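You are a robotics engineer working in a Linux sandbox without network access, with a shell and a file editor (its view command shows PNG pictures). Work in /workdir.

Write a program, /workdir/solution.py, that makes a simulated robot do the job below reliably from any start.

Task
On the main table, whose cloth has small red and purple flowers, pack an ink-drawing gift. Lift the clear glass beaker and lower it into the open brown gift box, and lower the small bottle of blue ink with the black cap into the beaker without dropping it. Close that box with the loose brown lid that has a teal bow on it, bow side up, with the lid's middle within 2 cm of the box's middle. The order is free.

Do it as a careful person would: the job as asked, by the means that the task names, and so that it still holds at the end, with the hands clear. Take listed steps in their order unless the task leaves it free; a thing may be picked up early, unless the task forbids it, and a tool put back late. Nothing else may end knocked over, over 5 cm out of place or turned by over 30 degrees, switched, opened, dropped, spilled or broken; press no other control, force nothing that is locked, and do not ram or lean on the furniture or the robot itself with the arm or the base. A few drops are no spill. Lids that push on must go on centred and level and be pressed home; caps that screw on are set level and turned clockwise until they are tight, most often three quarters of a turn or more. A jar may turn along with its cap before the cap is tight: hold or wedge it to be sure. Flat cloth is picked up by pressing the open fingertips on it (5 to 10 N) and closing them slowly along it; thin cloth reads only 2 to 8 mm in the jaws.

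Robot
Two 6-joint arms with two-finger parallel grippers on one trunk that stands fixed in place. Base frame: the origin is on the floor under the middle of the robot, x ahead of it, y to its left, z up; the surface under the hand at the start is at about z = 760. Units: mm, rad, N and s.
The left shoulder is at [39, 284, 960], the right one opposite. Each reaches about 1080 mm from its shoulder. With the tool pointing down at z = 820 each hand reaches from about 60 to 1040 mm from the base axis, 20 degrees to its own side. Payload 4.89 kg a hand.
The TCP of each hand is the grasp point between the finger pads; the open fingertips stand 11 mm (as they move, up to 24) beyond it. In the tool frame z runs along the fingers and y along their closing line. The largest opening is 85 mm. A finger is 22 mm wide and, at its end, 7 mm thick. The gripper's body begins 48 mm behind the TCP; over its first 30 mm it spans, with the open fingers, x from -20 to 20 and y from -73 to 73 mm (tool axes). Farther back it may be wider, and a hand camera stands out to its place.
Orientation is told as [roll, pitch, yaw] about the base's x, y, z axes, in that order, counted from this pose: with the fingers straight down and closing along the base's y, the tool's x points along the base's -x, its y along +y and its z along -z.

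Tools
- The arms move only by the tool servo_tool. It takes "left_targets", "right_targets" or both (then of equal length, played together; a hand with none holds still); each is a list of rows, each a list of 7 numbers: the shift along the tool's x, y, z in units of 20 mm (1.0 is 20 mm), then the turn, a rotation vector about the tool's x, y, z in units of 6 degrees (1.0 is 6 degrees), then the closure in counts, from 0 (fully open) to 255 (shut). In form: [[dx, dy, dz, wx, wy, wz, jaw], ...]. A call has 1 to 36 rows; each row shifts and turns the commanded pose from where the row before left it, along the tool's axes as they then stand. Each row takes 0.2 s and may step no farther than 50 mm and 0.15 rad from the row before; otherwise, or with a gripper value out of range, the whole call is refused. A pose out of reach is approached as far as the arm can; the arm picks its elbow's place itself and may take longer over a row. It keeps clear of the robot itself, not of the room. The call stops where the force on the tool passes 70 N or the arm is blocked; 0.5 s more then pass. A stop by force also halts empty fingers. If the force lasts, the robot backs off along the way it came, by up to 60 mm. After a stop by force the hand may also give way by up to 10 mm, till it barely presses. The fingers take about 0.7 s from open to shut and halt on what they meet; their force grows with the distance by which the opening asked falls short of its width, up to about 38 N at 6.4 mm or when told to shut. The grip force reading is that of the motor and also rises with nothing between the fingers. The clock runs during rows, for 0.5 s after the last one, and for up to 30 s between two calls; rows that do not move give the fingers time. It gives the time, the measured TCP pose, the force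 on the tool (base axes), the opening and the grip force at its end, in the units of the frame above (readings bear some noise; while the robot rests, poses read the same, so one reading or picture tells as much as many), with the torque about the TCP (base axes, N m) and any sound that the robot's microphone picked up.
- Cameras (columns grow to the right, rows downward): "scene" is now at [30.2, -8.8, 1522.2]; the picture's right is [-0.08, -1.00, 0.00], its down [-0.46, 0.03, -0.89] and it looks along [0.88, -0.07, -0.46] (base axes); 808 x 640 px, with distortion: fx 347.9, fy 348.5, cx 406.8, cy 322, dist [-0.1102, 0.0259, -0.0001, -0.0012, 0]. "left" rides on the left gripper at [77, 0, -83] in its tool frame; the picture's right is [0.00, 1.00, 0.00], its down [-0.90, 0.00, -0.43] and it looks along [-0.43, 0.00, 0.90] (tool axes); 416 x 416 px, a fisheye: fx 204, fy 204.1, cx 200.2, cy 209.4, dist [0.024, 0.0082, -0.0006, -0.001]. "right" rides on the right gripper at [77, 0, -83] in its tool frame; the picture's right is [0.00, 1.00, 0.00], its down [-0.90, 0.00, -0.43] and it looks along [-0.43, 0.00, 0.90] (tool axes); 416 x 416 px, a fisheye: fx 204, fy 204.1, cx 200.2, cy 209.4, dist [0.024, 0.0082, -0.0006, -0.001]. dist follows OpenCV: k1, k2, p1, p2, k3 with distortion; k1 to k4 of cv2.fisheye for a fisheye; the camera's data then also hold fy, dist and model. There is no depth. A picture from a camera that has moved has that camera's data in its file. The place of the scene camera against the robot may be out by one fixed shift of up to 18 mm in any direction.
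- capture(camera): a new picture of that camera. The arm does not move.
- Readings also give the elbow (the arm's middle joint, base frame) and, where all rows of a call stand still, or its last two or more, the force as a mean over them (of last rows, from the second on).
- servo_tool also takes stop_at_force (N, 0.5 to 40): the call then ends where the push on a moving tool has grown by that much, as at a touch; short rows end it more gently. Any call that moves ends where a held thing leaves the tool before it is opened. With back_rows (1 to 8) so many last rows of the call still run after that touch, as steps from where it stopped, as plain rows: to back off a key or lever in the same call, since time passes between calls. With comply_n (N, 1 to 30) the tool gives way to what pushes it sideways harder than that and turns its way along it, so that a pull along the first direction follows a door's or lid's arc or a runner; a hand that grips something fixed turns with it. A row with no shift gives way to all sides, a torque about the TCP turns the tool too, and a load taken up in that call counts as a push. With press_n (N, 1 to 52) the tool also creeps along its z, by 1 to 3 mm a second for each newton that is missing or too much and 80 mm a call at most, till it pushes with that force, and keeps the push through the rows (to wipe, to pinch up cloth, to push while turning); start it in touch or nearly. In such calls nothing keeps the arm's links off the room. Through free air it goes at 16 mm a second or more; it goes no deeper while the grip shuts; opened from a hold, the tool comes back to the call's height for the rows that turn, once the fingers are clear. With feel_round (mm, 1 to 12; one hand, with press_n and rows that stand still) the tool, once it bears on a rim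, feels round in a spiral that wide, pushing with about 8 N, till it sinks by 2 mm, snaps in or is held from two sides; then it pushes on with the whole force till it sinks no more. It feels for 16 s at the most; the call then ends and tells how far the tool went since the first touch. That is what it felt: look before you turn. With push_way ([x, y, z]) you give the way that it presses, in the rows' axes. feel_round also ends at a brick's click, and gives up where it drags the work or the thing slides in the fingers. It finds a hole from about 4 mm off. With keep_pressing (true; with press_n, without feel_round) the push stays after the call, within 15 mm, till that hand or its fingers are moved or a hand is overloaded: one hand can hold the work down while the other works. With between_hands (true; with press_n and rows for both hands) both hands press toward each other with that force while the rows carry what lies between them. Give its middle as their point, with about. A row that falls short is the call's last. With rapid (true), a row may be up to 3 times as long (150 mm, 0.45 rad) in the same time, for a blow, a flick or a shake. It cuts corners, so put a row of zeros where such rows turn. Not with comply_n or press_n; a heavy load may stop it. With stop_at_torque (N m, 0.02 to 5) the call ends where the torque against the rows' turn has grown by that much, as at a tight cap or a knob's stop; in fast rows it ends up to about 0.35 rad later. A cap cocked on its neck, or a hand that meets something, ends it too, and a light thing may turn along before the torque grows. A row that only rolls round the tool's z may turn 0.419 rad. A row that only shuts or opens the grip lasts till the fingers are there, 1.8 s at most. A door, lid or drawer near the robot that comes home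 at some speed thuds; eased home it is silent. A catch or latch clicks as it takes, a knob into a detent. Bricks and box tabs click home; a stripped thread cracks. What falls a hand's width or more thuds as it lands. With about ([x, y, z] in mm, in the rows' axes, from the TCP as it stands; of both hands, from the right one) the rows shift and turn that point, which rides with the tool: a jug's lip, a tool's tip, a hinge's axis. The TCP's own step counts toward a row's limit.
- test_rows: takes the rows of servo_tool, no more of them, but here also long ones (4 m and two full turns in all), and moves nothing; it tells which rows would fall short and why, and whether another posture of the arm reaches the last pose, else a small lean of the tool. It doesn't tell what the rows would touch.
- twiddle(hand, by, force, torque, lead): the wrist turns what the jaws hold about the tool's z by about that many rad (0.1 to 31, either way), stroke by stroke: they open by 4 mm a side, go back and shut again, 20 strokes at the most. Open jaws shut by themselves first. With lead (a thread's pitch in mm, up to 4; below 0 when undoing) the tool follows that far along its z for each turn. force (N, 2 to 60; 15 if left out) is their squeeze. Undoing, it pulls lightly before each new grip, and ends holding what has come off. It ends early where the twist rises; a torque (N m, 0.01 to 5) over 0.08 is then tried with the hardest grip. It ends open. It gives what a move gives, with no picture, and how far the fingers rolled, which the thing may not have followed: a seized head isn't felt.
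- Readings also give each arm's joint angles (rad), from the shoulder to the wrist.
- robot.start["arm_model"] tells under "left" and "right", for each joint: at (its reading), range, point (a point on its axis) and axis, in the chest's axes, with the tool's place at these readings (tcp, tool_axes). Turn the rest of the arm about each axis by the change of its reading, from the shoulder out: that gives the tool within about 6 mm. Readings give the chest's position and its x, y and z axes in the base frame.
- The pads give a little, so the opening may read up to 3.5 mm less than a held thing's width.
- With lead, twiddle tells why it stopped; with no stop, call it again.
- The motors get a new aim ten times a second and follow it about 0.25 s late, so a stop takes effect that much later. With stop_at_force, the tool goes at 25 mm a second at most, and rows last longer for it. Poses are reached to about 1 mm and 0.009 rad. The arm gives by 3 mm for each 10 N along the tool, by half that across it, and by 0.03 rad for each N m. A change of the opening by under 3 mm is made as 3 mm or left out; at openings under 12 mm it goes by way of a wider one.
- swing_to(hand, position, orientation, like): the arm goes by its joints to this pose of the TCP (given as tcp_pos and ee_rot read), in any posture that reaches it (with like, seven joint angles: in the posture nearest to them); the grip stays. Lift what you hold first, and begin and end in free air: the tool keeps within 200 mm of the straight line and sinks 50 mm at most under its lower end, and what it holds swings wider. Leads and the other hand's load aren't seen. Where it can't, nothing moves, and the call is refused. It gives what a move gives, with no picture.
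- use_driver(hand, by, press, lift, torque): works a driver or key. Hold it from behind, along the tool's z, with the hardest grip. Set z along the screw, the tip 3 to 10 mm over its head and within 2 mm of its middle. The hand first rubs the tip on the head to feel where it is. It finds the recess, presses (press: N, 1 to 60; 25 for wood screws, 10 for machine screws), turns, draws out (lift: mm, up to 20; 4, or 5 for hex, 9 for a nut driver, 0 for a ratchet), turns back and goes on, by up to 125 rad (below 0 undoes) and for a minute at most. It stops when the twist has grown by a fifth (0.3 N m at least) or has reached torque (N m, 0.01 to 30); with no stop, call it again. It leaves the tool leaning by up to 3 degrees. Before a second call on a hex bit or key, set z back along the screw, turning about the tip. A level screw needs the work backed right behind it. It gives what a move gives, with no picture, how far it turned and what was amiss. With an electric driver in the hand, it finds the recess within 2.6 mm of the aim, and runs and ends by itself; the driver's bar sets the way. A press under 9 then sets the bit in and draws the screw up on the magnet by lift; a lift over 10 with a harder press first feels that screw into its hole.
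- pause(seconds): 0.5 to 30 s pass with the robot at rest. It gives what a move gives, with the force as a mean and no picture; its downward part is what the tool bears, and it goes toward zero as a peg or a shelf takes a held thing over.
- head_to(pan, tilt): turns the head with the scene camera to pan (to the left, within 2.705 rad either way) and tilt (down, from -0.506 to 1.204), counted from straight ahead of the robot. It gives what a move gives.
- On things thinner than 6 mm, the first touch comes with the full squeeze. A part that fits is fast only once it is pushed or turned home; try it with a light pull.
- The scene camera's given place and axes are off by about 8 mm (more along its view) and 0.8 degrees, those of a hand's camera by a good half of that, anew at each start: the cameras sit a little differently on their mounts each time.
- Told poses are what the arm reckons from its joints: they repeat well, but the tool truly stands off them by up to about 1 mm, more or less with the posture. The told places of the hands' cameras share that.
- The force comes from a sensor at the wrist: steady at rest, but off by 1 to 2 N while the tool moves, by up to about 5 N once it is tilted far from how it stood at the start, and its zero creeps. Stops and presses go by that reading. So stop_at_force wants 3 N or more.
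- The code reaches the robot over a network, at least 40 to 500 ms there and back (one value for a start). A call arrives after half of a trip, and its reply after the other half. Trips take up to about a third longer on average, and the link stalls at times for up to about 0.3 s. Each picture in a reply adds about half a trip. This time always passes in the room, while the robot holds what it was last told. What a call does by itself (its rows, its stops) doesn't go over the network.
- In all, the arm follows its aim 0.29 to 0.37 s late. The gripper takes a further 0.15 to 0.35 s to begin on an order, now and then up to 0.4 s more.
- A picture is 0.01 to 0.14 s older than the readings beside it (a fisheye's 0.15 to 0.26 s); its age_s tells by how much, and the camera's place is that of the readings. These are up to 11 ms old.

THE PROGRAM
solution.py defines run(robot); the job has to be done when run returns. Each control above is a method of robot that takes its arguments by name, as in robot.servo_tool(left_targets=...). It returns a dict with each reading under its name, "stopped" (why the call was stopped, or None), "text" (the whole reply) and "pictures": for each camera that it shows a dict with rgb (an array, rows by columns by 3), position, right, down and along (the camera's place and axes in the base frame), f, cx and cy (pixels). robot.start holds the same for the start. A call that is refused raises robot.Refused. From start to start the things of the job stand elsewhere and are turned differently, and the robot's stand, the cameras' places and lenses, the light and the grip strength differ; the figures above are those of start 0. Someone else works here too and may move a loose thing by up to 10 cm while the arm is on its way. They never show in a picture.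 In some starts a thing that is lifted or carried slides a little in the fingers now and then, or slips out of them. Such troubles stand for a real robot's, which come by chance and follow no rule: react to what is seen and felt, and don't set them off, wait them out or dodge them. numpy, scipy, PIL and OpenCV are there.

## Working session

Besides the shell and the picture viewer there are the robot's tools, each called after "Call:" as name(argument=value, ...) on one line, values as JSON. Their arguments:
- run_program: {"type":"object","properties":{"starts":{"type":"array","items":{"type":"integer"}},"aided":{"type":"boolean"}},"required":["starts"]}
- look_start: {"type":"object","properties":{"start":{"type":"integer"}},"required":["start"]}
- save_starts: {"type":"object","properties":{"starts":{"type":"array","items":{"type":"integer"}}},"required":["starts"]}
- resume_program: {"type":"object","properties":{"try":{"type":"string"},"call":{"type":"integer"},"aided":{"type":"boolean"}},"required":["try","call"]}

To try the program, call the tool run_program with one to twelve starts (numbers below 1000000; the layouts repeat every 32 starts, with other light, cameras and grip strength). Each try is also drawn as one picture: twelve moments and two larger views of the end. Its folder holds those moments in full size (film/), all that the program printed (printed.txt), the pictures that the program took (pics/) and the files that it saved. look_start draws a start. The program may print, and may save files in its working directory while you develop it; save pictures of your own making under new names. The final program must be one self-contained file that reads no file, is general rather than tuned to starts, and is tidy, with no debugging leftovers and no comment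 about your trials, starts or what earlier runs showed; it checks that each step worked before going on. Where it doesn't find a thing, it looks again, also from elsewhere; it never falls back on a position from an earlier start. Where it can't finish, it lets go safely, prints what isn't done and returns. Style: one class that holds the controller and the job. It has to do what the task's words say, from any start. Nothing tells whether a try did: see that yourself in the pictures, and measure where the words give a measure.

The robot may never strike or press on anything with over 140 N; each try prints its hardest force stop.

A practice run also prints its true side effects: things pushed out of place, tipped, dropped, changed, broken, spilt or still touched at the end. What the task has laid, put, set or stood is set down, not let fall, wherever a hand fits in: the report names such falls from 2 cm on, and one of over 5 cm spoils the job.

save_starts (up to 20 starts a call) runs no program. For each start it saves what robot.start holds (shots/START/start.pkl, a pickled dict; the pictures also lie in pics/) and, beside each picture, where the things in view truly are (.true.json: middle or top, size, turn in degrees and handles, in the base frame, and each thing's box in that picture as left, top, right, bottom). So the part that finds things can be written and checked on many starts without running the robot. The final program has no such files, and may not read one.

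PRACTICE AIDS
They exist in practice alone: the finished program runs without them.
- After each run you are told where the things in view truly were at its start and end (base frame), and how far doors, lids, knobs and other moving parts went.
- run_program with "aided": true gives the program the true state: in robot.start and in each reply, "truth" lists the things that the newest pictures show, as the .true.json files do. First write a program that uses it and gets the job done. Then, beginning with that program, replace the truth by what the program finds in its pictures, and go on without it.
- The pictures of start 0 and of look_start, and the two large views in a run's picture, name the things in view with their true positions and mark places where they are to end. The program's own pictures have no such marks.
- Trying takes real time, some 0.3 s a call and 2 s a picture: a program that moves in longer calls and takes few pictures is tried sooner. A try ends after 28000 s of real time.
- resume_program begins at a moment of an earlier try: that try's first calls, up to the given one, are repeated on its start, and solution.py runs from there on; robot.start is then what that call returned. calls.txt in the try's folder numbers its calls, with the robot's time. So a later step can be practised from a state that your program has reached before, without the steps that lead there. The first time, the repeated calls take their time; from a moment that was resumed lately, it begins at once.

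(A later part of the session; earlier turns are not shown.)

```bash
cd /workdir && wc -l dev/main.py dev/trace.py && cat dev/main.py | sed -n 1,480p
```

```text
  963 dev/main.py
   99 dev/trace.py
 1062 total
"""Packs an ink-drawing gift: bottle into the beaker, beaker into the box, lid onto the box.

Lengths are in mm and angles in degrees, in the base frame; joint angles are in rad. The pose of a
thing is [x, y, z, roll, pitch, yaw] of the middle of its underside. Boxes stand up to the end of
the arm's reach, so the hand leans outward as far as it has to. The bottle is held by its cap, the
beaker by its wall (which leaves the fingers room in the box) and the lid by its bow.
"""
import cv2
import numpy as np
from scipy.optimize import least_squares
from scipy.spatial.transform import Rotation

UP = np.array([0.0, 0.0, 1.0])
TOOL_DOWN = np.diag([-1.0, 1.0, -1.0])
SIDE = {"left": 1.0, "right": -1.0}

# The arm and the hand.
BASE_X, BASE_Y = 60.0, 420.0
UPPER_ARM, FOREARM, WRIST_ASIDE, WRIST_OUT, TOOL_LENGTH = 425.0, 392.0, 134.0, 100.0, 242.0
CAMERA_IN_TOOL = np.array([77.0, 0.0, -83.0])
CAMERA_AXES = np.array([[0.0, 1.0, 0.0], [-0.902, 0.0, -0.431], [-0.431, 0.0, 0.902]]).T
OPEN = 85.0

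# The table and the things on it.
TABLE = 760.0
BOX, BOX_WALL = np.array([140.0, 115.0, 108.0]), 2.0
LID, LID_SKIRT, BOW_HEIGHT = np.array([146.0, 121.0, 18.0]), 16.0, 15.0
BEAKER_HEIGHT, BEAKER_RIM, BEAKER_FOOT, BEAKER_FLOOR, DISC_RADIUS = 90.0, 40.0, 33.0, 4.0, 30.5
BOTTLE_HEIGHT, BOTTLE_RADIUS, CAP_RADIUS, CAP_FOOT = 78.0, 18.5, 10.5, 52.0
BOX_TOP = TABLE + BOX[2]
CRUISE = BOX_TOP + 60.0

# Per thing: opening on the way down, least and greatest opening when held, opening to let go.
GRIP = {"bottle": (50.0, 17.0, 26.0, 29.0), "beaker": (18.0, 2.0, 10.0, 15.0), "lid": (66.0, 24.0, 44.0, 56.0)}

# The part of the table plane that is searched, as a grid.
CELL = 5.0
GRID = np.stack(np.meshgrid(np.arange(200.0, 1300.0, CELL), np.arange(-750.0, 1150.0, CELL), indexing="ij"), -1)


def turn(axes, degrees):
    return Rotation.from_euler(axes, degrees, degrees=True).as_matrix()


def attitude(yaw, lean=0.0, roll=0.0):
    """Tool axes for a hand that points down, then leans about its closing line and rolls across it."""
    return turn("yxz", [lean, roll, yaw]) @ TOOL_DOWN


def wrap(angle, period=360.0):
    return (angle + period / 2) % period - period / 2


def bearing(vector):
    return np.degrees(np.arctan2(vector[1], vector[0]))


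def ramp(value, low, high):
    return np.clip((value - low) / (high - low), 0.0, 1.0)


def ring(radius, z, count=36):
    angle = np.arange(count) * 2 * np.pi / count
    return np.c_[radius * np.cos(angle), radius * np.sin(angle), np.full(count, z)]


def cuboid(size):
    return np.array([[x, y, z] for x in (-0.5, 0.5) for y in (-0.5, 0.5) for z in (0, 1)]) * size


def placed(points, pose):
    return points @ turn("xyz", pose[3:]).T + pose[:3]


def standing(xy, z=TABLE, yaw=0.0):
    return np.array([xy[0], xy[1], z, 0.0, 0.0, yaw])


def apart(a, b):
    return float(np.hypot(a[0] - b[0], a[1] - b[1]))


# Per thing: the convex part whose outline is fitted, its colour, and the colour whose step marks its edge.
OUTLINE = {
    "box": (cuboid(BOX), "brown", "warmth"),
    "lid": (cuboid(LID), "brown", "warmth"),
    "beaker": (ring(DISC_RADIUS, BEAKER_FLOOR), "beige", "yellowness"),
    "bottle": (np.r_[ring(CAP_RADIUS, CAP_FOOT), ring(CAP_RADIUS, BOTTLE_HEIGHT)], "black", "darkness"),
}


class GiftPacker:
    """The controller and the job. A step that fails raises RuntimeError and is then tried afresh."""

    def __init__(self, robot):
        self.robot = robot
        self.state = dict(robot.start)
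        self.opening = {hand: OPEN for hand in SIDE}
        self.mount = {camera: np.zeros(6) for camera in ("scene", *SIDE)}
        self.cloth_marks = {hand: [] for hand in SIDE}
        self.parked = set()
        self.things = {}
        self.overview = [self.develop(camera, picture) for camera, picture in robot.start["pictures"].items()]

    # ------------------------------------------------------------------ kinematics

    def pose(self, hand):
        axes = Rotation.from_euler("xyz", self.state[hand + "_ee_rot"]).as_matrix() @ TOOL_DOWN
        return np.array(self.state[hand + "_tcp_pos"], float), axes

    def gap(self, hand):
        return self.state[hand + "_finger_gap"]

    def base(self, hand):
        return np.array(self.state["chest position"]) + [BASE_X, SIDE[hand] * BASE_Y, 0.0]

    def solve(self, hand, position, axes):
        """The elbow-up posture for a tool pose: reach to spare, the arm's heading, the last joint, the wrist."""
        side, base, along = SIDE[hand], self.base(hand), axes[:, 2]
        centre = position - TOOL_LENGTH * along - base
        heading = np.arctan2(centre[1], centre[0]) + side * np.arcsin(
            WRIST_ASIDE / max(np.hypot(centre[0], centre[1]), WRIST_ASIDE))
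        ahead = np.array([np.cos(heading), np.sin(heading), 0.0])
        across = np.array([-ahead[1], ahead[0], 0.0])
        out = (along @ ahead) * UP - along[2] * ahead
        out /= np.linalg.norm(out)
        knuckle = centre - WRIST_OUT * out
        return {
            "spare": UPPER_ARM + FOREARM - np.hypot(knuckle @ ahead, knuckle[2]),
            "heading": np.degrees(heading),
            "spin": np.degrees(np.arctan2(-axes[:, 1] @ out, -axes[:, 0] @ out)),
            "wrist": base + np.array([centre, knuckle, knuckle + side * WRIST_ASIDE * across]),
        }

    def strain(self, hand, position, axes, rise=0.0):
        """A cost for standing at a pose and rising straight from it; infinite where the arm cannot."""
        cost = 0.0
        for height in {0.0, rise}:
            arm = self.solve(hand, position + height * UP, axes)
            if not 4.0 < arm["spare"] < 600.0 or abs(arm["spin"]) > 169.0:
                return np.inf
            cost = max(cost, 14.0 * ramp(arm["spare"], 22.0, 4.0) + 3.0 * ramp(abs(arm["spin"]), 155.0, 169.0))
        return cost

    @staticmethod
    def fingertip(gap):
        """How far the fingertips stand beyond the TCP; they swing forward as they shut."""
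        return np.sqrt(57.5 ** 2 - (gap / 2 - 5.7) ** 2) - 33.0

    def hand_parts(self, gap):
        """The hand as convex point sets in tool axes: the fingers' pieces first, the body last."""
        tip, pad = self.fingertip(gap), gap / 2
        pieces = (
            [(11, pad, tip), (11, pad + 7.5, tip), (11, pad + 12, tip - 8), (11, pad + 15, tip - 22), (11, pad, tip - 22)],
            [(11, pad, tip - 22), (11, pad + 15, tip - 22), (13.5, pad + 29, tip - 41), (13.5, pad + 33, tip - 51),
             (12, 68, -64 - 0.28 * gap), (20, 10, -70), (20, pad + 1, tip - 42), (20, pad + 12, tip - 40)],
        )
        parts = []
        for piece in pieces:
            corners = np.array(piece, float)
            edge = np.linspace(corners, np.roll(corners, -1, 0), 3, endpoint=False).reshape(-1, 3)
            parts += [np.r_[edge * [1, side, 1], edge * [-1, side, 1]] for side in (-1, 1)]
        housings = [(x, y, z) for y in (-20, 0, 20) for x, z in
                    ((-32, -70), (-53, -70), (-56, -127), (55, -85), (80, -72), (97, -108))]
        return parts + [np.r_[ring(38, -85, 12), ring(38, -140, 12), housings]]

    def box_clearance(self, points):
        """Distance of points from the box's walls, with all that lies below them; negative beside the box."""
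        box = self.things["box"]
        local = (points - box[:3]) @ turn("z", box[5])
        beyond = np.abs(local[..., :2]) - (BOX[:2] - BOX_WALL) / 2
        signed = np.linalg.norm(np.maximum(beyond, 0), axis=-1) + np.minimum(beyond.max(-1), 0)
        above = np.maximum(local[..., 2] - BOX[2], 0)
        return np.hypot(np.maximum(np.abs(signed) - BOX_WALL / 2, 0), above), signed > 0, above > 0

    def crowding(self, hand, position, axes, gap, but):
        """A cost for how near the hand and the wrist come to the known things, but for those named."""
        points = np.concatenate(self.hand_parts(gap)) @ axes.T + position
        radii = np.r_[np.zeros(len(points)), np.full(3, 60.0)]
        points = np.r_[points, self.solve(hand, position, axes)["wrist"]]
        room = np.inf
        if "box" not in but and "box" in self.things:
            distance, outside, above = self.box_clearance(points)
            room = (np.where(outside | above, distance, -distance) - radii).min()
        for name, radius, height in (("beaker", BEAKER_RIM, BEAKER_HEIGHT), ("bottle", BOTTLE_RADIUS, BOTTLE_HEIGHT)):
            if name not in but and name in self.things:
                offset = points - self.things[name][:3]
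                distance = np.hypot(np.maximum(np.hypot(offset[:, 0], offset[:, 1]) - radius, 0),
                                    np.maximum(offset[:, 2] - height, 0))
                room = min(room, (distance - radii).min())
        return np.inf if room < 5.0 else 25.0 * ramp(room, 30.0, 5.0)

    # ------------------------------------------------------------------ motion

    def follow(self, hand, poses, **options):
        """Servo through tool poses, one a row. Returns why the arm stopped early, or None."""
        jaw = 255.0 * (1.0 - self.opening[hand] / OPEN)
        for first in range(0, len(poses), 36):
            position, axes = self.pose(hand)
            rows = []
            for goal, goal_axes in poses[first:first + 36]:
                shift = axes.T @ (goal - position) / 20.0
                twist = Rotation.from_matrix(axes.T @ goal_axes).as_rotvec(degrees=True) / 6.0
                rows.append([float(value) for value in (*shift, *twist, jaw)])
                position, axes = goal, goal_axes
            reply = self.robot.servo_tool(**{hand + "_targets": rows}, **options)
            self.state.update(reply)
            if reply["stopped"]:
                return reply["stopped"]
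        return None

    @staticmethod
    def line(start, goal, step):
        """Poses from start to goal, at most step mm and 7 degrees apart."""
        twist = Rotation.from_matrix(start[1].T @ goal[1]).as_rotvec()
        count = int(max(np.linalg.norm(goal[0] - start[0]) / step, np.linalg.norm(twist) / 0.12)) + 1
        return [(start[0] + (goal[0] - start[0]) * part, start[1] @ Rotation.from_rotvec(twist * part).as_matrix())
                for part in np.arange(1, count + 1) / count]

    def within_reach(self, hand, position, axes):
        """The position, drawn in toward the arm's base until the arm reaches it."""
        inward = (self.base(hand) - position) * [1, 1, 0]
        inward /= np.linalg.norm(inward)
        for _ in range(150):
            if self.solve(hand, position, axes)["spare"] > 3.0:
                break
            position = position + 3.0 * inward
        return position

    def arc(self, hand, start, goal, step):
        """Poses round the arm's base from start to goal. The lean turns with the hand, so a load stays upright."""
        base, ends = self.base(hand), []
        for position, axes in (start, goal):
            offset, arm, yaw = position - base, self.solve(hand, position, axes), bearing(-axes[:, 0])
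            lean = Rotation.from_matrix(turn("z", -yaw) @ axes @ TOOL_DOWN).as_rotvec()
            unwound = arm["heading"] + arm["spin"]
            ends.append(np.array([np.hypot(offset[0], offset[1]), np.radians(bearing(offset)), position[2],
                                  unwound + wrap(yaw - unwound), *lean]))
        change = ends[1] - ends[0]
        length = np.linalg.norm([change[0], change[1] * max(ends[0][0], ends[1][0]), change[2]])
        angle = np.hypot(np.radians(change[3]), np.linalg.norm(change[4:]))
        count = int(max(length / step, angle / 0.125)) + 1
        speeds = np.r_[0.5, np.ones(count - 1), 0.5]
        poses = [start]
        for part in np.cumsum(speeds) / speeds.sum():
            radius, round_base, z, yaw, *lean = ends[0] + change * part
            axes = turn("z", yaw) @ Rotation.from_rotvec(lean).as_matrix() @ TOOL_DOWN
            position = np.array([base[0] + radius * np.cos(round_base), base[1] + radius * np.sin(round_base), z])
            position = self.within_reach(hand, position, axes)
            poses += self.line(poses[-1], (position, axes), 48.0) if np.linalg.norm(position - poses[-1][0]) > 48.0 \
                else [(position, axes)]
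        return poses[1:]

    def move(self, hand, position, axes, step=20.0):
        """A straight move through free air."""
        stopped = self.follow(hand, self.line(self.pose(hand), (position, axes), step) + [(position, axes)])
        if stopped:
            raise RuntimeError(stopped)

    def travel(self, hand, position, axes, height=CRUISE, step=40.0):
        """Rise to the height, go across and come down at the pose."""
        self.parked.discard(hand)
        here, here_axes = self.pose(hand)
        poses = []
        if apart(here, position) > 12.0 or np.trace(here_axes.T @ axes) < 2.98:
            start, goal = [(self.within_reach(hand, np.r_[p[:2], max(p[2], height)], a), a)
                           for p, a in ((here, here_axes), (position, axes))]
            if here[2] < height - 1.0:
                poses += self.line((here, here_axes), start, 0.7 * step) + [start]
            poses += self.arc(hand, start, goal, step)
        poses += self.line(poses[-1] if poses else (here, here_axes), (position, axes), 0.6 * step)
        stopped = self.follow(hand, poses + [(position, axes)])
        if stopped:
            raise RuntimeError(stopped)
        if self.off_course(hand, position, axes):
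            self.move(hand, position, axes)
        if self.off_course(hand, position, axes):
            raise RuntimeError("the %s arm did not reach its pose" % hand)

    def off_course(self, hand, position, axes):
        here, here_axes = self.pose(hand)
        return np.linalg.norm(here - position) > 3.0 or Rotation.from_matrix(here_axes.T @ axes).magnitude() > 0.02

    def feel_down(self, hand, position, axes, beyond=0.0, force=4.0):
        """Go gently to the pose, and so much lower, until something is touched. Returns whether it was."""
        near = (position + 5.0 * UP, axes) if beyond else (position, axes)
        poses = self.line(self.pose(hand), near, 4.5)
        if beyond:
            poses += self.line(near, (position - beyond * UP, axes), 2.0)
        stopped = self.follow(hand, poses, stop_at_force=force)
        if stopped and "force on the tool" not in stopped:
            raise RuntimeError(stopped)
        return bool(stopped)

    def grip(self, hand, opening):
        self.opening[hand] = opening
        self.follow(hand, [self.pose(hand)])

    def park(self, hand):
        if hand not in self.parked:
            self.travel(hand, np.array([390.0, SIDE[hand] * 570.0, TABLE + 360.0]), self.upright(hand))
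            self.parked.add(hand)

    def upright(self, hand):
        """The hand pointing straight down, turned against the arm much as it is now."""
        return attitude(SIDE[hand] * 45.0 + np.clip(self.solve(hand, *self.pose(hand))["spin"], -150.0, 150.0))

    def use(self, hand):
        """Make room for a hand to work."""
        self.park("left" if hand == "right" else "right")

    def nearest_hand(self, *places):
        return min(SIDE, key=lambda hand: max(apart(self.base(hand), place) for place in places))

    # ------------------------------------------------------------------ pictures

    def shoot(self, camera):
        return self.develop(camera, self.robot.capture(camera=camera)["pictures"][camera])

    def develop(self, camera, picture):
        """A picture with its camera's data, maps of the things' colours against the cloth, and the hand masked."""
        view = dict(picture, camera=camera, axes=np.array([picture[key] for key in ("right", "down", "along")]).T)
        rgb = cv2.GaussianBlur(picture["rgb"].astype(np.float32), (0, 0), 0.7) + 1.0
        pale = rgb[rgb.min(2) > 0.75 * rgb.max(2)]
        light = pale.sum(1)
        rgb /= np.median(pale[light > 0.82 * np.percentile(light, 96)], 0)
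        red, green, blue = rgb.transpose(2, 0, 1)
        top, least = rgb.max(2), rgb.min(2)
        warm, hue = (red - blue) / red, (green - blue) / np.maximum(red - blue, 0.01)
        view.update(
            shade=ramp(top, 0.85, 0.6), warmth=red - blue, yellowness=1.5 * (green - blue), darkness=-blue,
            cloth=ramp(least, 0.55, 0.65) * ramp(least / top, 0.8, 0.88),
            brown=ramp(warm, 0.3, 0.42) * ramp(hue, 0.17, 0.27) * ramp(hue, 0.68, 0.58) * ramp(red, 0.05, 0.09),
            beige=ramp(warm, 0.04, 0.12) * ramp(warm, 0.54, 0.46) * ramp(green, 0.55, 0.68)
            * ramp(hue, 0.42, 0.56) * ramp(hue, 1.1, 0.92),
            teal=ramp((np.minimum(green, blue) - red) / top, 0.1, 0.3) * ramp(np.abs(green - blue) / top, 0.35, 0.2),
            blue=ramp((blue - green) / top, 0.22, 0.36) * ramp((green - red) / top, -0.02, 0.06) * ramp(blue, 0.2, 0.35),
            black=ramp(top, 0.52, 0.36) * ramp(top - least, 0.24, 0.12),
        )
        view["clear"] = np.ones(top.shape, np.float32)
        if camera in SIDE:
            position, axes = self.pose(camera)
            hidden = (picture["rgb"].max(2) < 12).astype(np.uint8)
            for part in self.hand_parts(self.gap(camera))[:-1] + [cuboid([40.0, 80.0, 30.0]) - 88.0 * UP]:
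                pixels = self.project(view, part @ axes.T + position)
                cv2.fillConvexPoly(hidden, cv2.convexHull(pixels.round().astype(np.int32)), 1)
            view["clear"] -= cv2.dilate(hidden, np.ones((7, 7), np.uint8))
        return view

    def camera(self, view, mount=None):
        """Where a picture's camera truly stood, and its axes."""
        mount = self.mount[view["camera"]] if mount is None else mount
        return view["position"] + view["axes"] @ mount[:3], view["axes"] @ turn("xyz", mount[3:])

    def project(self, view, points):
        origin, axes = self.camera(view)
        x, y, z = np.moveaxis((points - origin) @ axes, -1, 0)
        k = view["dist"]
        if view["model"] == "fisheye":
            off_axis = np.hypot(x, y) + 1e-9
            angle = np.minimum(np.arctan2(off_axis, z), 1.6)
            gain = angle * np.polyval([k[3], k[2], k[1], k[0], 1.0], angle ** 2) / off_axis
            u, v = x * gain, y * gain
        else:
            x, y = np.clip(x / np.maximum(z, 1.0), -3, 3), np.clip(y / np.maximum(z, 1.0), -3, 3)
            square = x * x + y * y
            gain = np.polyval([k[4], k[1], k[0], 1.0], square)
            u = x * gain + 2 * k[2] * x * y + k[3] * (square + 2 * x * x)
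            v = y * gain + k[2] * (square + 2 * y * y) + 2 * k[3] * x * y
        return np.stack([view["f"] * u + view["cx"], view["fy"] * v + view["cy"]], -1)

    @staticmethod
    def sample(image, pixels):
        table = pixels.reshape(-1, pixels.shape[-2], 2).astype(np.float32)
        return cv2.remap(np.asarray(image, np.float32), table, None, cv2.INTER_LINEAR).reshape(pixels.shape[:-1])

    def on_plane(self, view, image, z, grid=GRID):
        """An image laid out on a level plane."""
        return self.sample(image, self.project(view, np.dstack([grid, np.full(grid.shape[:2], z)])))

    def share(self, view, colour, points):
        """How much of a colour the unhidden ones of these points show."""
        pixels = self.project(view, points)
        clear = self.sample(view["clear"], pixels)
        return float(self.sample(view[colour], pixels) @ clear / (clear.sum() + 1e-6))

    # ------------------------------------------------------------------ camera mounts

    def note_cloth(self, view):
        """Keep the cloth's printed marks in a hand camera's picture, to calibrate that camera by."""
        origin, axes = self.camera(view)
        corner = origin[:2] + 60.0 * axes[:2, 2] - 220.0
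        grid = corner + np.dstack(np.meshgrid(np.arange(440.0), np.arange(440.0)))
        cloth = cv2.blur(self.on_plane(view, view["cloth"], TABLE, grid), (41, 41))
        clear = cv2.blur(self.on_plane(view, view["clear"], TABLE, grid), (21, 21))
        grey = np.clip(self.on_plane(view, -200.0 * view["darkness"], TABLE, grid), 0, 255).astype(np.uint8)
        marks, looks = cv2.SIFT_create(contrastThreshold=0.02).detectAndCompute(
            grey, ((cloth > 0.45) & (clear > 0.98)).astype(np.uint8))
        if len(marks) > 10:
            points = np.c_[corner + np.array([mark.pt for mark in marks]), np.full(len(marks), TABLE)]
            self.cloth_marks[view["camera"]].append({
                "position": view["position"], "axes": view["axes"], "rays": (points - origin) @ axes, "looks": looks})

    def calibrate(self, hand):
        """Find how the hand's camera sits on its mount: its pictures must agree on where the marks lie."""
        shots = self.cloth_marks[hand]

        def ground(shot, mount, chosen=slice(None)):
            origin, axes = self.camera(shot, mount)
            rays = shot["rays"][chosen] @ axes.T
            offsets = rays * ((TABLE - origin[2]) / rays[:, 2:])
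            return (origin + offsets)[:, :2], np.linalg.norm(offsets, axis=1)

        pairs = []
        for count, one in enumerate(shots):
            for other in shots[:count]:
                spread = ground(one, self.mount[hand])[0][:, None] - ground(other, self.mount[hand])[0]
                near = (np.linalg.norm(spread, axis=2) < 25.0).astype(np.uint8)
                found = sorted(cv2.BFMatcher().match(one["looks"], other["looks"], near), key=lambda m: m.distance)
                found = np.array([(m.queryIdx, m.trainIdx) for m in found[:120] if m.distance < 180.0])
                if len(found) > 10:
                    pairs.append((one, found[:, 0], other, found[:, 1]))

        def misfit(mount):
            errors = [mount / [4.0, 4.0, 4.0, 0.5, 0.5, 0.5]]
            for one, its_marks, other, their_marks in pairs:
                (a, a_range), (b, b_range) = ground(one, mount, its_marks), ground(other, mount, their_marks)
                errors.append(((a - b) * 500.0 / (a_range + b_range)[:, None]).ravel())
            return np.concatenate(errors)

        for loss in ("soft_l1", "cauchy"):
            self.mount[hand] = least_squares(misfit, self.mount[hand], loss=loss, f_scale=0.6).x

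    def ready(self, hand, place):
        """Before a hand's first work, calibrate its camera on pictures from several sides and heights."""
        self.use(hand)
        if self.cloth_marks[hand]:
            return
        offset = (place[:3] - self.base(hand)) * [1, 1, 0]
        spot = self.base(hand) * [1, 1, 0] + offset * min(1.0, 800.0 / np.linalg.norm(offset)) + TABLE * UP
        views = [self.look(hand, spot, height, spin) for height, spin in ((360.0, -70.0), (255.0, 30.0), (290.0, 140.0))]
        for view in views:
            self.note_cloth(view)
        self.calibrate(hand)

    # ------------------------------------------------------------------ finding things

    def likelihood(self, view, name):
        """A map over the grid of how much a picture looks like the thing standing there."""
        def mean(colour, height, radius, hole=-1.0):
            steps = np.arange(-int(radius / CELL), int(radius / CELL) + 1) * CELL
            distance = np.hypot(steps[:, None], steps)
            kernel = ((distance <= radius) & (distance > hole)).astype(np.float32)
            return cv2.filter2D(self.on_plane(view, view[colour] * view["clear"], TABLE + height), -1, kernel / kernel.sum())

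        if name == "beaker":
            return mean("beige", BEAKER_FLOOR, 26) - 1.5 * mean("beige", BEAKER_FLOOR, 55, 42)
        if name == "bottle":
            return mean("blue", 40, 20) * (1.0 + mean("black", 66, 10)) - 2.0 * mean("blue", 40, 100, 75)
        bow = np.minimum(1.0, 1.5 * mean("teal", LID[2] + 8, 14))
        if name == "lid":
            return bow * mean("brown", LID[2], 55, 32) ** 2
        body = np.minimum(mean("brown", 10, 52), mean("brown", BOX[2] - 5, 52))
        return body ** 2 * mean("shade", BOX[2], 45) - mean("brown", 55, 165, 135) - 10.0 * mean("teal", 55, 45)

    def candidates(self, name, views, count=3):
        """The likeliest places for a thing, from pictures that need not agree exactly."""
        maps = [np.maximum(self.likelihood(view, name), 0).astype(np.float32) for view in views]
        total = sum(cv2.dilate(one, np.ones((7, 7), np.uint8)) + 0.3 * one for one in maps)
        places = []
        while len(places) < count and total.max() > 0.25:
            places.append(GRID[np.unravel_index(total.argmax(), total.shape)])
            total[np.linalg.norm(GRID - places[-1], axis=2) < 90.0] = 0
        return places

    def outline(self, view, shape, pose, count=160):
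        """Points round a convex shape's silhouette, in its own axes, and their outward normals in the picture."""
        rays = placed(shape, pose) - self.camera(view)[0]
        facing = Rotation.align_vectors([UP], [rays.mean(0)])[0].apply(rays)
        loop = shape[cv2.convexHull((facing[:, :2] / facing[:, 2:]).astype(np.float32), returnPoints=False)[:, 0]]
```

```bash
cd /workdir && cat dev/main.py | sed -n 481,1000p
```

```text
        loop = np.r_[loop, loop[:1]]
        way = np.r_[0, np.cumsum(np.linalg.norm(np.diff(loop, axis=0), axis=1))]
        stations = (np.arange(count) + 0.5) * way[-1] / count
        points, onward = [np.array([np.interp(stations + step, way, column) for column in loop.T]).T for step in (0, 0.1)]
        pixels = self.project(view, placed(points, pose))
        normals = (self.project(view, placed(onward, pose)) - pixels)[:, ::-1] * [1, -1]
        normals /= np.linalg.norm(normals, axis=1, keepdims=True) + 1e-9
        return points, normals * np.sign(((pixels - pixels.mean(0)) * normals).sum())

    def search(self, view, name, guess, span):
        """The level pose near the guess whose silhouette best parts the thing's colour from the rest."""
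        shape, colour, _ = OUTLINE[name]
        steps = np.arange(-span, span + 1, 2.0 if name == "bottle" else 4.0)
        shifts = np.array([(x, y, 0.0) for x in steps for y in steps])
        best = (-np.inf, guess)
        for yaw in np.arange(0.0, 180.0, 5.0) if colour == "brown" else [0.0]:
            pose = np.r_[guess[:5], yaw]
            points, normals = self.outline(view, shape, pose, 60)
            pixels = self.project(view, placed(points, pose) + shifts[:, None])
            inner, outer = [self.sample(view[colour], pixels + reach * normals) for reach in (-3.5, 3.5)]
            scores = ((inner - outer) * self.sample(view["clear"], pixels)).mean(1)
            if scores.max() > best[0]:
                best = (scores.max(), pose + np.r_[shifts[scores.argmax()], 0, 0, 0])
        return best[1]

    def fit(self, view, name, guess, freedom, reaches=(6.0, 3.0, 2.0)):
        """Fit a thing's silhouette to the picture's edges, letting each pose value stray by about its freedom.

        Returns the pose and the share of the unhidden silhouette that found its edge.
        """
        shape, colour, edge = OUTLINE[name]
        freedom = np.array(freedom, float)
        pose, free, support = guess.copy(), freedom > 0, 0.0
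        for reach in reaches:
            points, normals = self.outline(view, shape, pose)
            pixels = self.project(view, placed(points, pose))
            offsets = np.arange(-reach, reach + 0.1, 0.25)
            probes = pixels[:, None] + offsets[:, None] * normals[:, None]

            def across(image, shift):
                return self.sample(view[image], probes + shift * normals[:, None])

            step = across(edge, -1.25) - across(edge, 1.25)
            valid = (across(colour, -2.5) > 0.4) & (across("clear", 1.0) > 0.9)
            peak = np.where(valid, step, 0).argmax(1)
            strength = np.where(valid, step, 0).max(1)
            weights = np.maximum(step - 0.7 * strength[:, None], 0) * (np.abs(offsets - offsets[peak, None]) < 2.0)
            found = (strength > 0.04) & (peak > 0) & (peak < len(offsets) - 1)
            if found.sum() < 20:
                return guess, 0.0
            edges = pixels + normals * (weights @ offsets / (weights.sum(1) + 1e-9))[:, None]

            def misfit(values):
                pose[free] = values
                errors = ((self.project(view, placed(points, pose)) - edges) * normals).sum(1)
                return np.r_[errors[found], (values - guess[free]) / freedom[free]]

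            result = least_squares(misfit, pose[free], loss="cauchy", f_scale=0.6 if reach < 5 else 1.5)
            pose[free] = result.x
            unhidden = max(self.sample(view["clear"], pixels).sum(), 0.4 * len(points))
            support = (np.abs(result.fun[:found.sum()]) < 1.0).sum() / unhidden
        return pose, support

    def measure(self, view, name, near, radius=140.0, z=TABLE):
        """The pose of a thing that stands near a place in a hand camera's picture, or None."""
        score = self.likelihood(view, name) * (np.linalg.norm(GRID - near[:2], axis=2) < radius)
        for centre in (GRID[np.unravel_index(score.argmax(), score.shape)] if score.max() > 0.1 else None, near):
            if centre is not None:
                guess = self.search(view, name, standing(centre, z), 32.0 if name == "box" else 20.0)
                pose, support = self.fit(view, name, guess, [20, 20, 0, 0, 0, 20 * (name in ("box", "lid"))])
                if support > 0.5 and self.plausible(view, name, pose):
                    return pose
        return None

    def plausible(self, view, name, pose):
        """Whether the rest of the thing shows where its fitted outline says."""
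        def share(colour, radius, height):
            return self.share(view, colour, placed(ring(radius, height), pose))

        if name == "bottle":
            return share("blue", 15, 44) > 0.3 and share("blue", 15, 44) + share("black", 15, 44) > 0.75
        if name == "beaker":
            return share("beige", 26, BEAKER_FLOOR) > 0.45 and share("beige", 42, BEAKER_FLOOR) < 0.9
        bow = share("teal", 10, LID[2] + 8)
        if name == "lid":
            return bow > 0.35 and share("brown", 45, LID[2]) > 0.7
        return share("teal", 10, BOX[2] + 10) < 0.2 and bow < 0.2 and share("brown", 52, BOX[2]) > 0.55

    def look(self, hand, target, height, spin=None):
        """Take a picture from as nearly straight above a point as the arm allows."""
        here, here_axes = self.pose(hand)
        outward = (target - self.base(hand)) * [1, 1, 0]
        outward /= np.linalg.norm(outward)
        spin = self.solve(hand, here, here_axes)["spin"] if spin is None else spin
        best = (np.inf,)
        for turned in (spin, *np.arange(-160.0, 161.0, 20.0)):
            for lean in (0.0, 12.0, 24.0, 36.0):
                axes = attitude(bearing(outward) + SIDE[hand] * 9.0 + turned, lean)
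                for short in (0.0, 25.0, 50.0, 80.0, 120.0, 170.0, 240.0):
                    lens = target + height * UP - short * outward
                    position = lens - axes @ CAMERA_IN_TOOL
                    _, below, ahead = (target - lens) @ axes @ CAMERA_AXES
                    dip = np.degrees(np.arctan2(below, ahead))
                    cost = 0.12 * abs(turned - spin) + 0.3 * lean + 0.4 * short + max(dip + 10, 0) + 2 * max(-32 - dip, 0)
                    if cost < best[0] and position[2] > BOX_TOP + 45.0:
                        best = min(best, (cost + self.strain(hand, position, axes), position, axes), key=lambda o: o[0])
        if best[0] == np.inf:
            raise RuntimeError("no view of %s" % target[:2].round())
        self.opening[hand] = OPEN
        self.travel(hand, best[1], best[2])
        return self.shoot(hand)

    def inspect(self, hand, name, near):
        """Measure a thing from above, following it until it lies under the camera. Returns None if it isn't there."""
        self.ready(hand, near)
        for _ in range(3):
            view = self.look(hand, np.r_[near[:2], BOX_TOP if name == "box" else TABLE], 200.0 if name == "box" else 255.0)
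            pose = self.measure(view, name, near)
            if pose is None:
                return None
            self.things[name], self.latest = pose, view
            if apart(pose, near) < 35.0:
                break
            near = pose
        return pose

    def survey(self, round_number):
        """Fresh pictures of the whole table: from the head at first, then also from both hands."""
        for hand in SIDE:
            self.park(hand)
        self.overview = []
        for pan in (-0.3, 0.45):
            self.state.update(self.robot.head_to(pan=pan, tilt=0.75))
            self.overview.append(self.shoot("scene"))
        for hand in SIDE if round_number else ():
            self.use(hand)
            for x, y in ((600.0, 50.0), (850.0, 250.0), (620.0, 650.0 if hand == "left" else 400.0)):
                self.overview.append(self.look(hand, np.array([x, SIDE[hand] * y, TABLE]), 430.0, 140.0))

    def find(self, name, hand=None):
        """Find a thing and measure it closely: where it was last, then wherever the overview suggests it."""
        for round_number in range(3):
            if round_number:
                self.survey(round_number - 1)
            known = [self.things[name]] if name in self.things and not round_number else []
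            places = known + [standing(place) for place in self.candidates(name, self.overview)
                              if not known or apart(place, known[0]) > 60.0]
            for place in places:
                near_enough = hand and apart(place, self.base(hand)) < 1150.0
                if self.inspect(hand if near_enough else self.nearest_hand(place), name, place) is not None:
                    return self.things[name]
        self.things.pop(name, None)
        raise RuntimeError("the %s was not found" % name)

    # ------------------------------------------------------------------ planning grips

    def stance(self, name, pose, yaw, lean, side=0.0):
        """The tool pose that grips a thing standing at a pose; side picks the beaker's wall, left or right."""
        axes = attitude(yaw, lean, 3.0 * side)
        if name == "lid":
            height = LID[2] + 2.0 + 11.0 * abs(axes[2, 0])
            forward = 8.0 * axes[:, 2] * [1, 1, 0] / -axes[2, 2]
            return pose[:3] + height * UP + forward - axes[:, 2] * self.fingertip(34.0), axes
        if name == "bottle":
            return pose[:3] + (BOTTLE_HEIGHT - 4.0) * UP - axes[:, 2] * (self.fingertip(22.0) - 11.0), axes
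        wall = pose[:3] + BEAKER_HEIGHT * UP - 36.5 * side * turn("z", yaw)[:, 1]
        return wall - axes[:, 2] * (self.fingertip(5.0) - 19.0), axes

    def yaws(self, hand, place, step=10.0):
        return bearing(place[:3] - self.base(hand)) + SIDE[hand] * 9.0 + np.arange(-180.0, 180.0, step)

    def access(self, hand, name, pose, yaw, lean, side, rise, but):
        """The cost of standing in a grip on a thing and rising from there."""
        position, axes = self.stance(name, pose, yaw, lean, side)
        cost = self.strain(hand, position, axes, rise)
        return cost if cost == np.inf else cost + self.crowding(hand, position, axes, GRIP[name][0], but)

    def pick_up_cost(self, hand, name, yaw, lean, side):
        pose = self.things[name]
        cost = self.access(hand, name, pose, yaw, lean, side, 45.0, (name, "bottle") if name == "beaker" else (name,))
        if name == "beaker" and apart(self.things["bottle"], pose) < BEAKER_RIM:
            wall = pose[:3] - 36.5 * side * turn("z", yaw)[:, 1]
            cost += 12.0 * ramp(apart(wall, self.things["bottle"]), 36.0, 26.0)
        return cost

    def room_in_box(self, hand, axes, body, anchor):
        """Where the TCP best stands to set the held beaker down in the box, and the clearance there.

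        body and anchor are the beaker's outline and the middle of its foot, from the TCP in base axes.
        """
        box = self.things["box"]
        spots = placed(np.array([(x, y, BOX_WALL) for x in np.arange(-24.0, 25.0, 4.0) for y in range(-12, 13, 3)]), box)
        spots -= anchor
        parts = self.hand_parts(GRIP["beaker"][3])
        inner = np.r_[np.concatenate(parts[:-1]) @ axes.T, body]
        distance, outside, above = self.box_clearance(spots[:, None] + inner)
        room = np.where(outside & ~above, -distance, distance).min(1)
        room = np.minimum(room, self.box_clearance(spots[:, None] + parts[-1] @ axes.T)[0].min(1))
        best = (np.inf, None, 0.0)
        for index in np.argsort(-room)[:30]:
            if room[index] > 2.0 and self.tight(room[index]) < best[0]:
                cost = self.tight(room[index]) + self.strain(hand, spots[index], axes, BOX[2] + 10.0)
                best = min(best, (cost, spots[index], room[index]), key=lambda option: option[0])
        return best

    @staticmethod
    def tight(room):
        return 5.0 * (14.0 - min(room, 14.0))

    def beaker_body(self, pose):
        return placed(np.r_[ring(BEAKER_FOOT, 0, 24), ring(BEAKER_RIM, BEAKER_HEIGHT, 24)], pose)

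    def plan_bottle(self, hand):
        """Cost, grip (yaw, lean, side) and the yaw at the beaker."""
        inside = self.things["beaker"] + [0, 0, BEAKER_FLOOR, 0, 0, 0]
        best = (np.inf,)
        for lean in (0.0, 8.0, -8.0, 15.0, -15.0):
            picks = [(self.pick_up_cost(hand, "bottle", yaw, lean, 0.0), yaw) for yaw in self.yaws(hand, self.things["bottle"], 20.0)]
            puts = [(self.access(hand, "bottle", inside, yaw, lean, 0.0, BEAKER_HEIGHT + 8.0, ("bottle", "beaker")), yaw)
                    for yaw in self.yaws(hand, inside, 20.0)]
            best = min(best, self.pair_up(hand, picks, puts, lean, 0.0, 1.0))
        return best

    def plan_beaker(self, hand):
        """Cost, grip (yaw, lean, side) and the yaw at the box."""
        best = (np.inf,)
        for lean in (0.0, 12.0, 20.0, 27.0, 34.0, 40.0, 46.0, 52.0):
            for side in (-1.0, 1.0):
                if 0.5 * lean >= best[0]:
                    break
                picks = [(self.pick_up_cost(hand, "beaker", yaw, lean, side), yaw) for yaw in self.yaws(hand, self.things["beaker"])]
                puts = []
                for yaw in self.yaws(hand, self.things["box"]):
                    position, axes = self.stance("beaker", standing(self.things["box"]), yaw, lean, side)
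                    if self.solve(hand, position, axes)["spare"] > -30.0:
                        foot = standing(self.things["box"]) - np.r_[position, 0, 0, 0]
                        puts.append((self.room_in_box(hand, axes, self.beaker_body(foot), foot[:3])[0], yaw))
                best = min(best, self.pair_up(hand, picks, puts, lean, side, 0.5))
        return best

    def pair_up(self, hand, picks, puts, lean, side, dislike):
        """The best pair of a yaw to pick up with and one to put down with, for one grip."""
        now = bearing(-self.pose(hand)[1][:, 0])
        return min([(np.inf,)] + [
            (pick + put + dislike * abs(lean) + 0.02 * (abs(wrap(yaw - now)) + abs(wrap(end - yaw))), (yaw, lean, side), end)
            for pick, yaw in picks if pick < np.inf for put, end in puts if put < np.inf])

    def plan_lid(self, hand):
        """Cost, grip (yaw, lean, side) and the yaw at the box; the hand turns by as much as the lid must."""
        lid, box = self.things["lid"], self.things["box"]
        seat = standing(box, BOX_TOP - LID_SKIRT, box[5])
        best = (np.inf,)
        for lean in (0.0, 12.0, 20.0, 27.0, 34.0, 40.0, 46.0, 52.0, 58.0):
            for end in self.yaws(hand, box, 5.0):
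                if 0.4 * lean >= best[0]:
                    break
                put = self.strain(hand, *self.stance("lid", seat, end, lean), LID_SKIRT + 14.0)
                for half_turn in (0.0, 180.0) if put < best[0] else ():
                    yaw = end + lid[5] - box[5] + half_turn
                    picks = [(self.pick_up_cost(hand, "lid", yaw, lean, 0.0), yaw)]
                    best = min(best, self.pair_up(hand, picks, [(put, end)], lean, 0.0, 0.4))
        return best

    # ------------------------------------------------------------------ picking up and letting go

    def pick_up(self, hand, name, grip):
        """Grip a thing and lift it a little. Returns False, with nothing touched, if it has been moved meanwhile."""
        rise = {"bottle": 30.0, "beaker": 38.0, "lid": 32.0}[name]
        position, axes = self.stance(name, self.things[name], *grip)
        self.opening[hand] = GRIP[name][0]
        self.travel(hand, position + rise * UP, axes)
        pose = self.measure(self.shoot(hand), name, self.things[name])
        if pose is None or apart(pose, self.things[name]) > 10.0:
            if pose is not None:
                self.things[name] = pose
            return False
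        pose[5] = self.things[name][5] + wrap(pose[5] - self.things[name][5], 180.0)
        self.things[name] = pose
        position, axes = self.stance(name, pose, *grip)
        self.move(hand, position + (rise - 10.0) * UP, axes)
        if self.feel_down(hand, position, axes) and self.pose(hand)[0][2] > position[2] + 4.0:
            raise RuntimeError("the fingers met something on their way down to the " + name)
        self.grip(hand, 0.0)
        if not self.grips(hand, name):
            raise RuntimeError("the fingers missed the " + name)
        self.take_along(hand, name)
        self.move(hand, position + 25.0 * UP, axes, 8.0)
        return True

    def grips(self, hand, name):
        return GRIP[name][1] < self.gap(hand) < GRIP[name][2]

    def take_along(self, hand, name, pose=None):
        """Note a held thing's pose against the tool."""
        position, axes = self.pose(hand)
        pose = self.things[name] if pose is None else pose
        self.load = {"hand": hand, "name": name, "foot": axes.T @ (pose[:3] - position), "axes": axes.T @ turn("xyz", pose[3:])}

    def load_pose(self):
        position, axes = self.pose(self.load["hand"])
        angles = Rotation.from_matrix(axes @ self.load["axes"]).as_euler("xyz", degrees=True)
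        return np.r_[position + axes @ self.load["foot"], angles]

    def check_load(self):
        """See that the load is still held and how it now sits in the fingers. Returns the picture."""
        hand, name = self.load["hand"], self.load["name"]
        view = self.shoot(hand)
        freedom = {"lid": [3, 3, 2, 4, 4, 4], "beaker": [6, 6, 2, 0, 0, 0], "bottle": [2, 2, 3, 4, 4, 0]}[name]
        expected = self.load_pose()
        pose, support = self.fit(view, name, expected, freedom, (10.0, 5.0, 2.0))
        if not self.grips(hand, name):
            raise RuntimeError("the %s is no longer in the fingers" % name)
        if support > 0.3:
            self.take_along(hand, name, pose)
        self.checked = (expected, pose, support)
        return view

    def let_go(self, rise):
        hand, name = self.load["hand"], self.load["name"]
        self.things[name], self.load = standing(self.load_pose(), yaw=self.load_pose()[5]), None
        self.grip(hand, max(GRIP[name][3], self.gap(hand) + 6.0))
        position, axes = self.pose(hand)
        self.move(hand, self.within_reach(hand, position + rise * UP, axes), axes, 10.0)

    def over(self, foot, axes):
        """The TCP's place that brings the middle of the load's underside to a point."""
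        return foot - axes @ self.load["foot"]

    def follow_target(self, view, name):
        """Measure anew the thing that the load goes to. Returns whether it still stands where it stood."""
        pose = self.measure(view, name, self.things[name], 150.0)
        if pose is None:
            raise RuntimeError("the %s is not to be seen below the hand" % name)
        pose[5] = self.things[name][5] + wrap(pose[5] - self.things[name][5], 180.0)
        still = apart(pose, self.things[name]) < 4.0 and abs(pose[5] - self.things[name][5]) < 2.5
        if not still:
            self.things[name] = pose
        return still

    # ------------------------------------------------------------------ the job

    def bottle_is_in_beaker(self):
        """Whether the latest picture of the beaker shows the bottle standing in it."""
        beaker = self.things["beaker"]
        bottle = self.measure(self.latest, "bottle", beaker, 40.0, beaker[2] + BEAKER_FLOOR)
        if bottle is None or apart(bottle, beaker) > BEAKER_FOOT - 10.0:
            return False
        self.things["bottle"] = bottle
        return True

    def bottle_into_beaker(self):
        self.find("beaker")
        if self.bottle_is_in_beaker():
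            return
        for _ in range(4):
            self.find("bottle")
            hand = self.nearest_hand(self.things["bottle"], self.things["beaker"])
            cost, *plan = self.plan_bottle(hand)
            if cost == np.inf:
                raise RuntimeError("no one hand reaches both the bottle and the beaker")
            self.ready(hand, self.things["bottle"])
            if self.pick_up(hand, "bottle", plan[0]):
                break
        else:
            raise RuntimeError("the bottle was never where it had just been seen")
        axes = attitude(plan[1], plan[0][1])
        for _ in range(4):
            floor = self.things["beaker"][:3] + BEAKER_FLOOR * UP
            above = self.over(floor + (BEAKER_HEIGHT + 8.0) * UP, axes)
            self.travel(hand, above, axes, above[2] + 15.0, 28.0)
            if self.follow_target(self.check_load(), "beaker"):
                break
        if not self.feel_down(hand, self.over(floor, axes), axes, 8.0) or self.load_pose()[2] > floor[2] + 7.0:
            raise RuntimeError("the bottle did not come to stand on the beaker's floor")
        self.let_go(45.0)
        self.find("beaker", hand)
        if not self.bottle_is_in_beaker():
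            raise RuntimeError("the bottle is not in the beaker")

    def beaker_is_in_box(self):
        """Whether the latest picture of the box shows the beaker, with the bottle, inside it."""
        box = self.things["box"]
        bottle = self.measure(self.latest, "bottle", box, 60.0, TABLE + BOX_WALL + BEAKER_FLOOR)
        return bottle is not None and apart(bottle, box) < 55.0

    def beaker_into_box(self):
        self.find("box")
        hand = self.nearest_hand(self.things["box"])
        for _ in range(4):
            self.find("beaker", hand)
            if not self.bottle_is_in_beaker():
                raise RuntimeError("the bottle is not in the beaker")
            cost, *plan = self.plan_beaker(hand)
            if cost == np.inf:
                raise RuntimeError("no one hand reaches both the beaker and the box")
            self.use(hand)
            if self.pick_up(hand, "beaker", plan[0]):
                break
        else:
            raise RuntimeError("the beaker was never where it had just been seen")
        self.check_load()
        axes = attitude(plan[1], plan[0][1], 3.0 * plan[0][2])
        for _ in range(4):
            position = self.spot_in_box(hand, axes)
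            self.travel(hand, position + (BOX[2] + 10.0) * UP, axes, position[2] + BOX[2] + 14.0, 26.0)
            if self.follow_target(self.check_load(), "box"):
                break
        position = self.spot_in_box(hand, axes)
        self.move(hand, position + (BOX[2] + 8.0) * UP, axes)
        if not self.feel_down(hand, position, axes, 9.0) or self.load_pose()[2] > TABLE + BOX_WALL + 9.0:
            raise RuntimeError("the beaker did not come to stand on the box's floor")
        self.let_go(62.0)
        del self.things["beaker"], self.things["bottle"]
        self.find("box", hand)
        if not self.beaker_is_in_box():
            raise RuntimeError("the beaker is not in the box")

    def spot_in_box(self, hand, axes):
        foot = axes @ self.load["foot"]
        body = self.beaker_body(np.r_[foot, 0, 0, 0])
        position = self.room_in_box(hand, axes, body, foot)[1]
        if position is None:
            raise RuntimeError("the beaker, as it is held, does not fit into the box")
        return position

    def lid_onto_box(self):
        hand = self.nearest_hand(self.things["box"])
        for _ in range(4):
            self.find("lid", hand)
            cost, *plan = self.plan_lid(hand)
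            if cost == np.inf:
                raise RuntimeError("no one grip serves both the lid and the box")
            turned = plan[1] - plan[0][0] + self.things["lid"][5]
            self.use(hand)
            if self.pick_up(hand, "lid", plan[0]):
                break
        else:
            raise RuntimeError("the lid was never where it had just been seen")
        self.check_load()

        def seat(shift=(0.0, 0.0, 0.0)):
            box = self.things["box"]
            axes = turn("z", turned + wrap(box[5] - turned, 180.0)) @ self.load["axes"].T
            return self.over(box[:3] + (BOX[2] - LID_SKIRT) * UP + shift, axes), axes

        for _ in range(4):
            position, axes = seat()
            aside = -150.0 * turn("z", bearing(axes[:, 0]))[:, 0]
            self.travel(hand, self.within_reach(hand, position + aside + 75.0 * UP, axes), axes, position[2] + 45.0, 28.0)
            if self.follow_target(self.check_load(), "box"):
                break
        shift = np.zeros(3)
        for _ in range(6):
            position, axes = seat(shift)
            self.travel(hand, position + (LID_SKIRT + 5.0) * UP, axes, position[2] + LID_SKIRT + 14.0, 20.0)
            self.feel_down(hand, position, axes, 5.0, 3.5)
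            self.check_load()
            pose = self.load_pose()
            corners = placed(cuboid(LID)[::2], pose)
            lift = corners[:, 2] - (BOX_TOP - LID_SKIRT)
            self.seated = (lift, shift)
            if lift.max() < 6.0:
                break
            toward = (lift - lift.mean()) @ (corners - pose[:3]) * [1, 1, 0]
            shift += 1.6 * toward / np.linalg.norm(toward)
            self.move(hand, position + (LID_SKIRT + 8.0) * UP, axes, 8.0)
            self.check_load()
        else:
            raise RuntimeError("the lid would not go down over the box")
        self.let_go(50.0)

    def run(self):
        self.load = None
        for name in OUTLINE:
            for place in self.candidates(name, self.overview, 1):
                self.things[name] = standing(place)
        self.bottle_into_beaker()
        self.beaker_into_box()
        self.lid_onto_box()


def run(robot):
    GiftPacker(robot).run()
```

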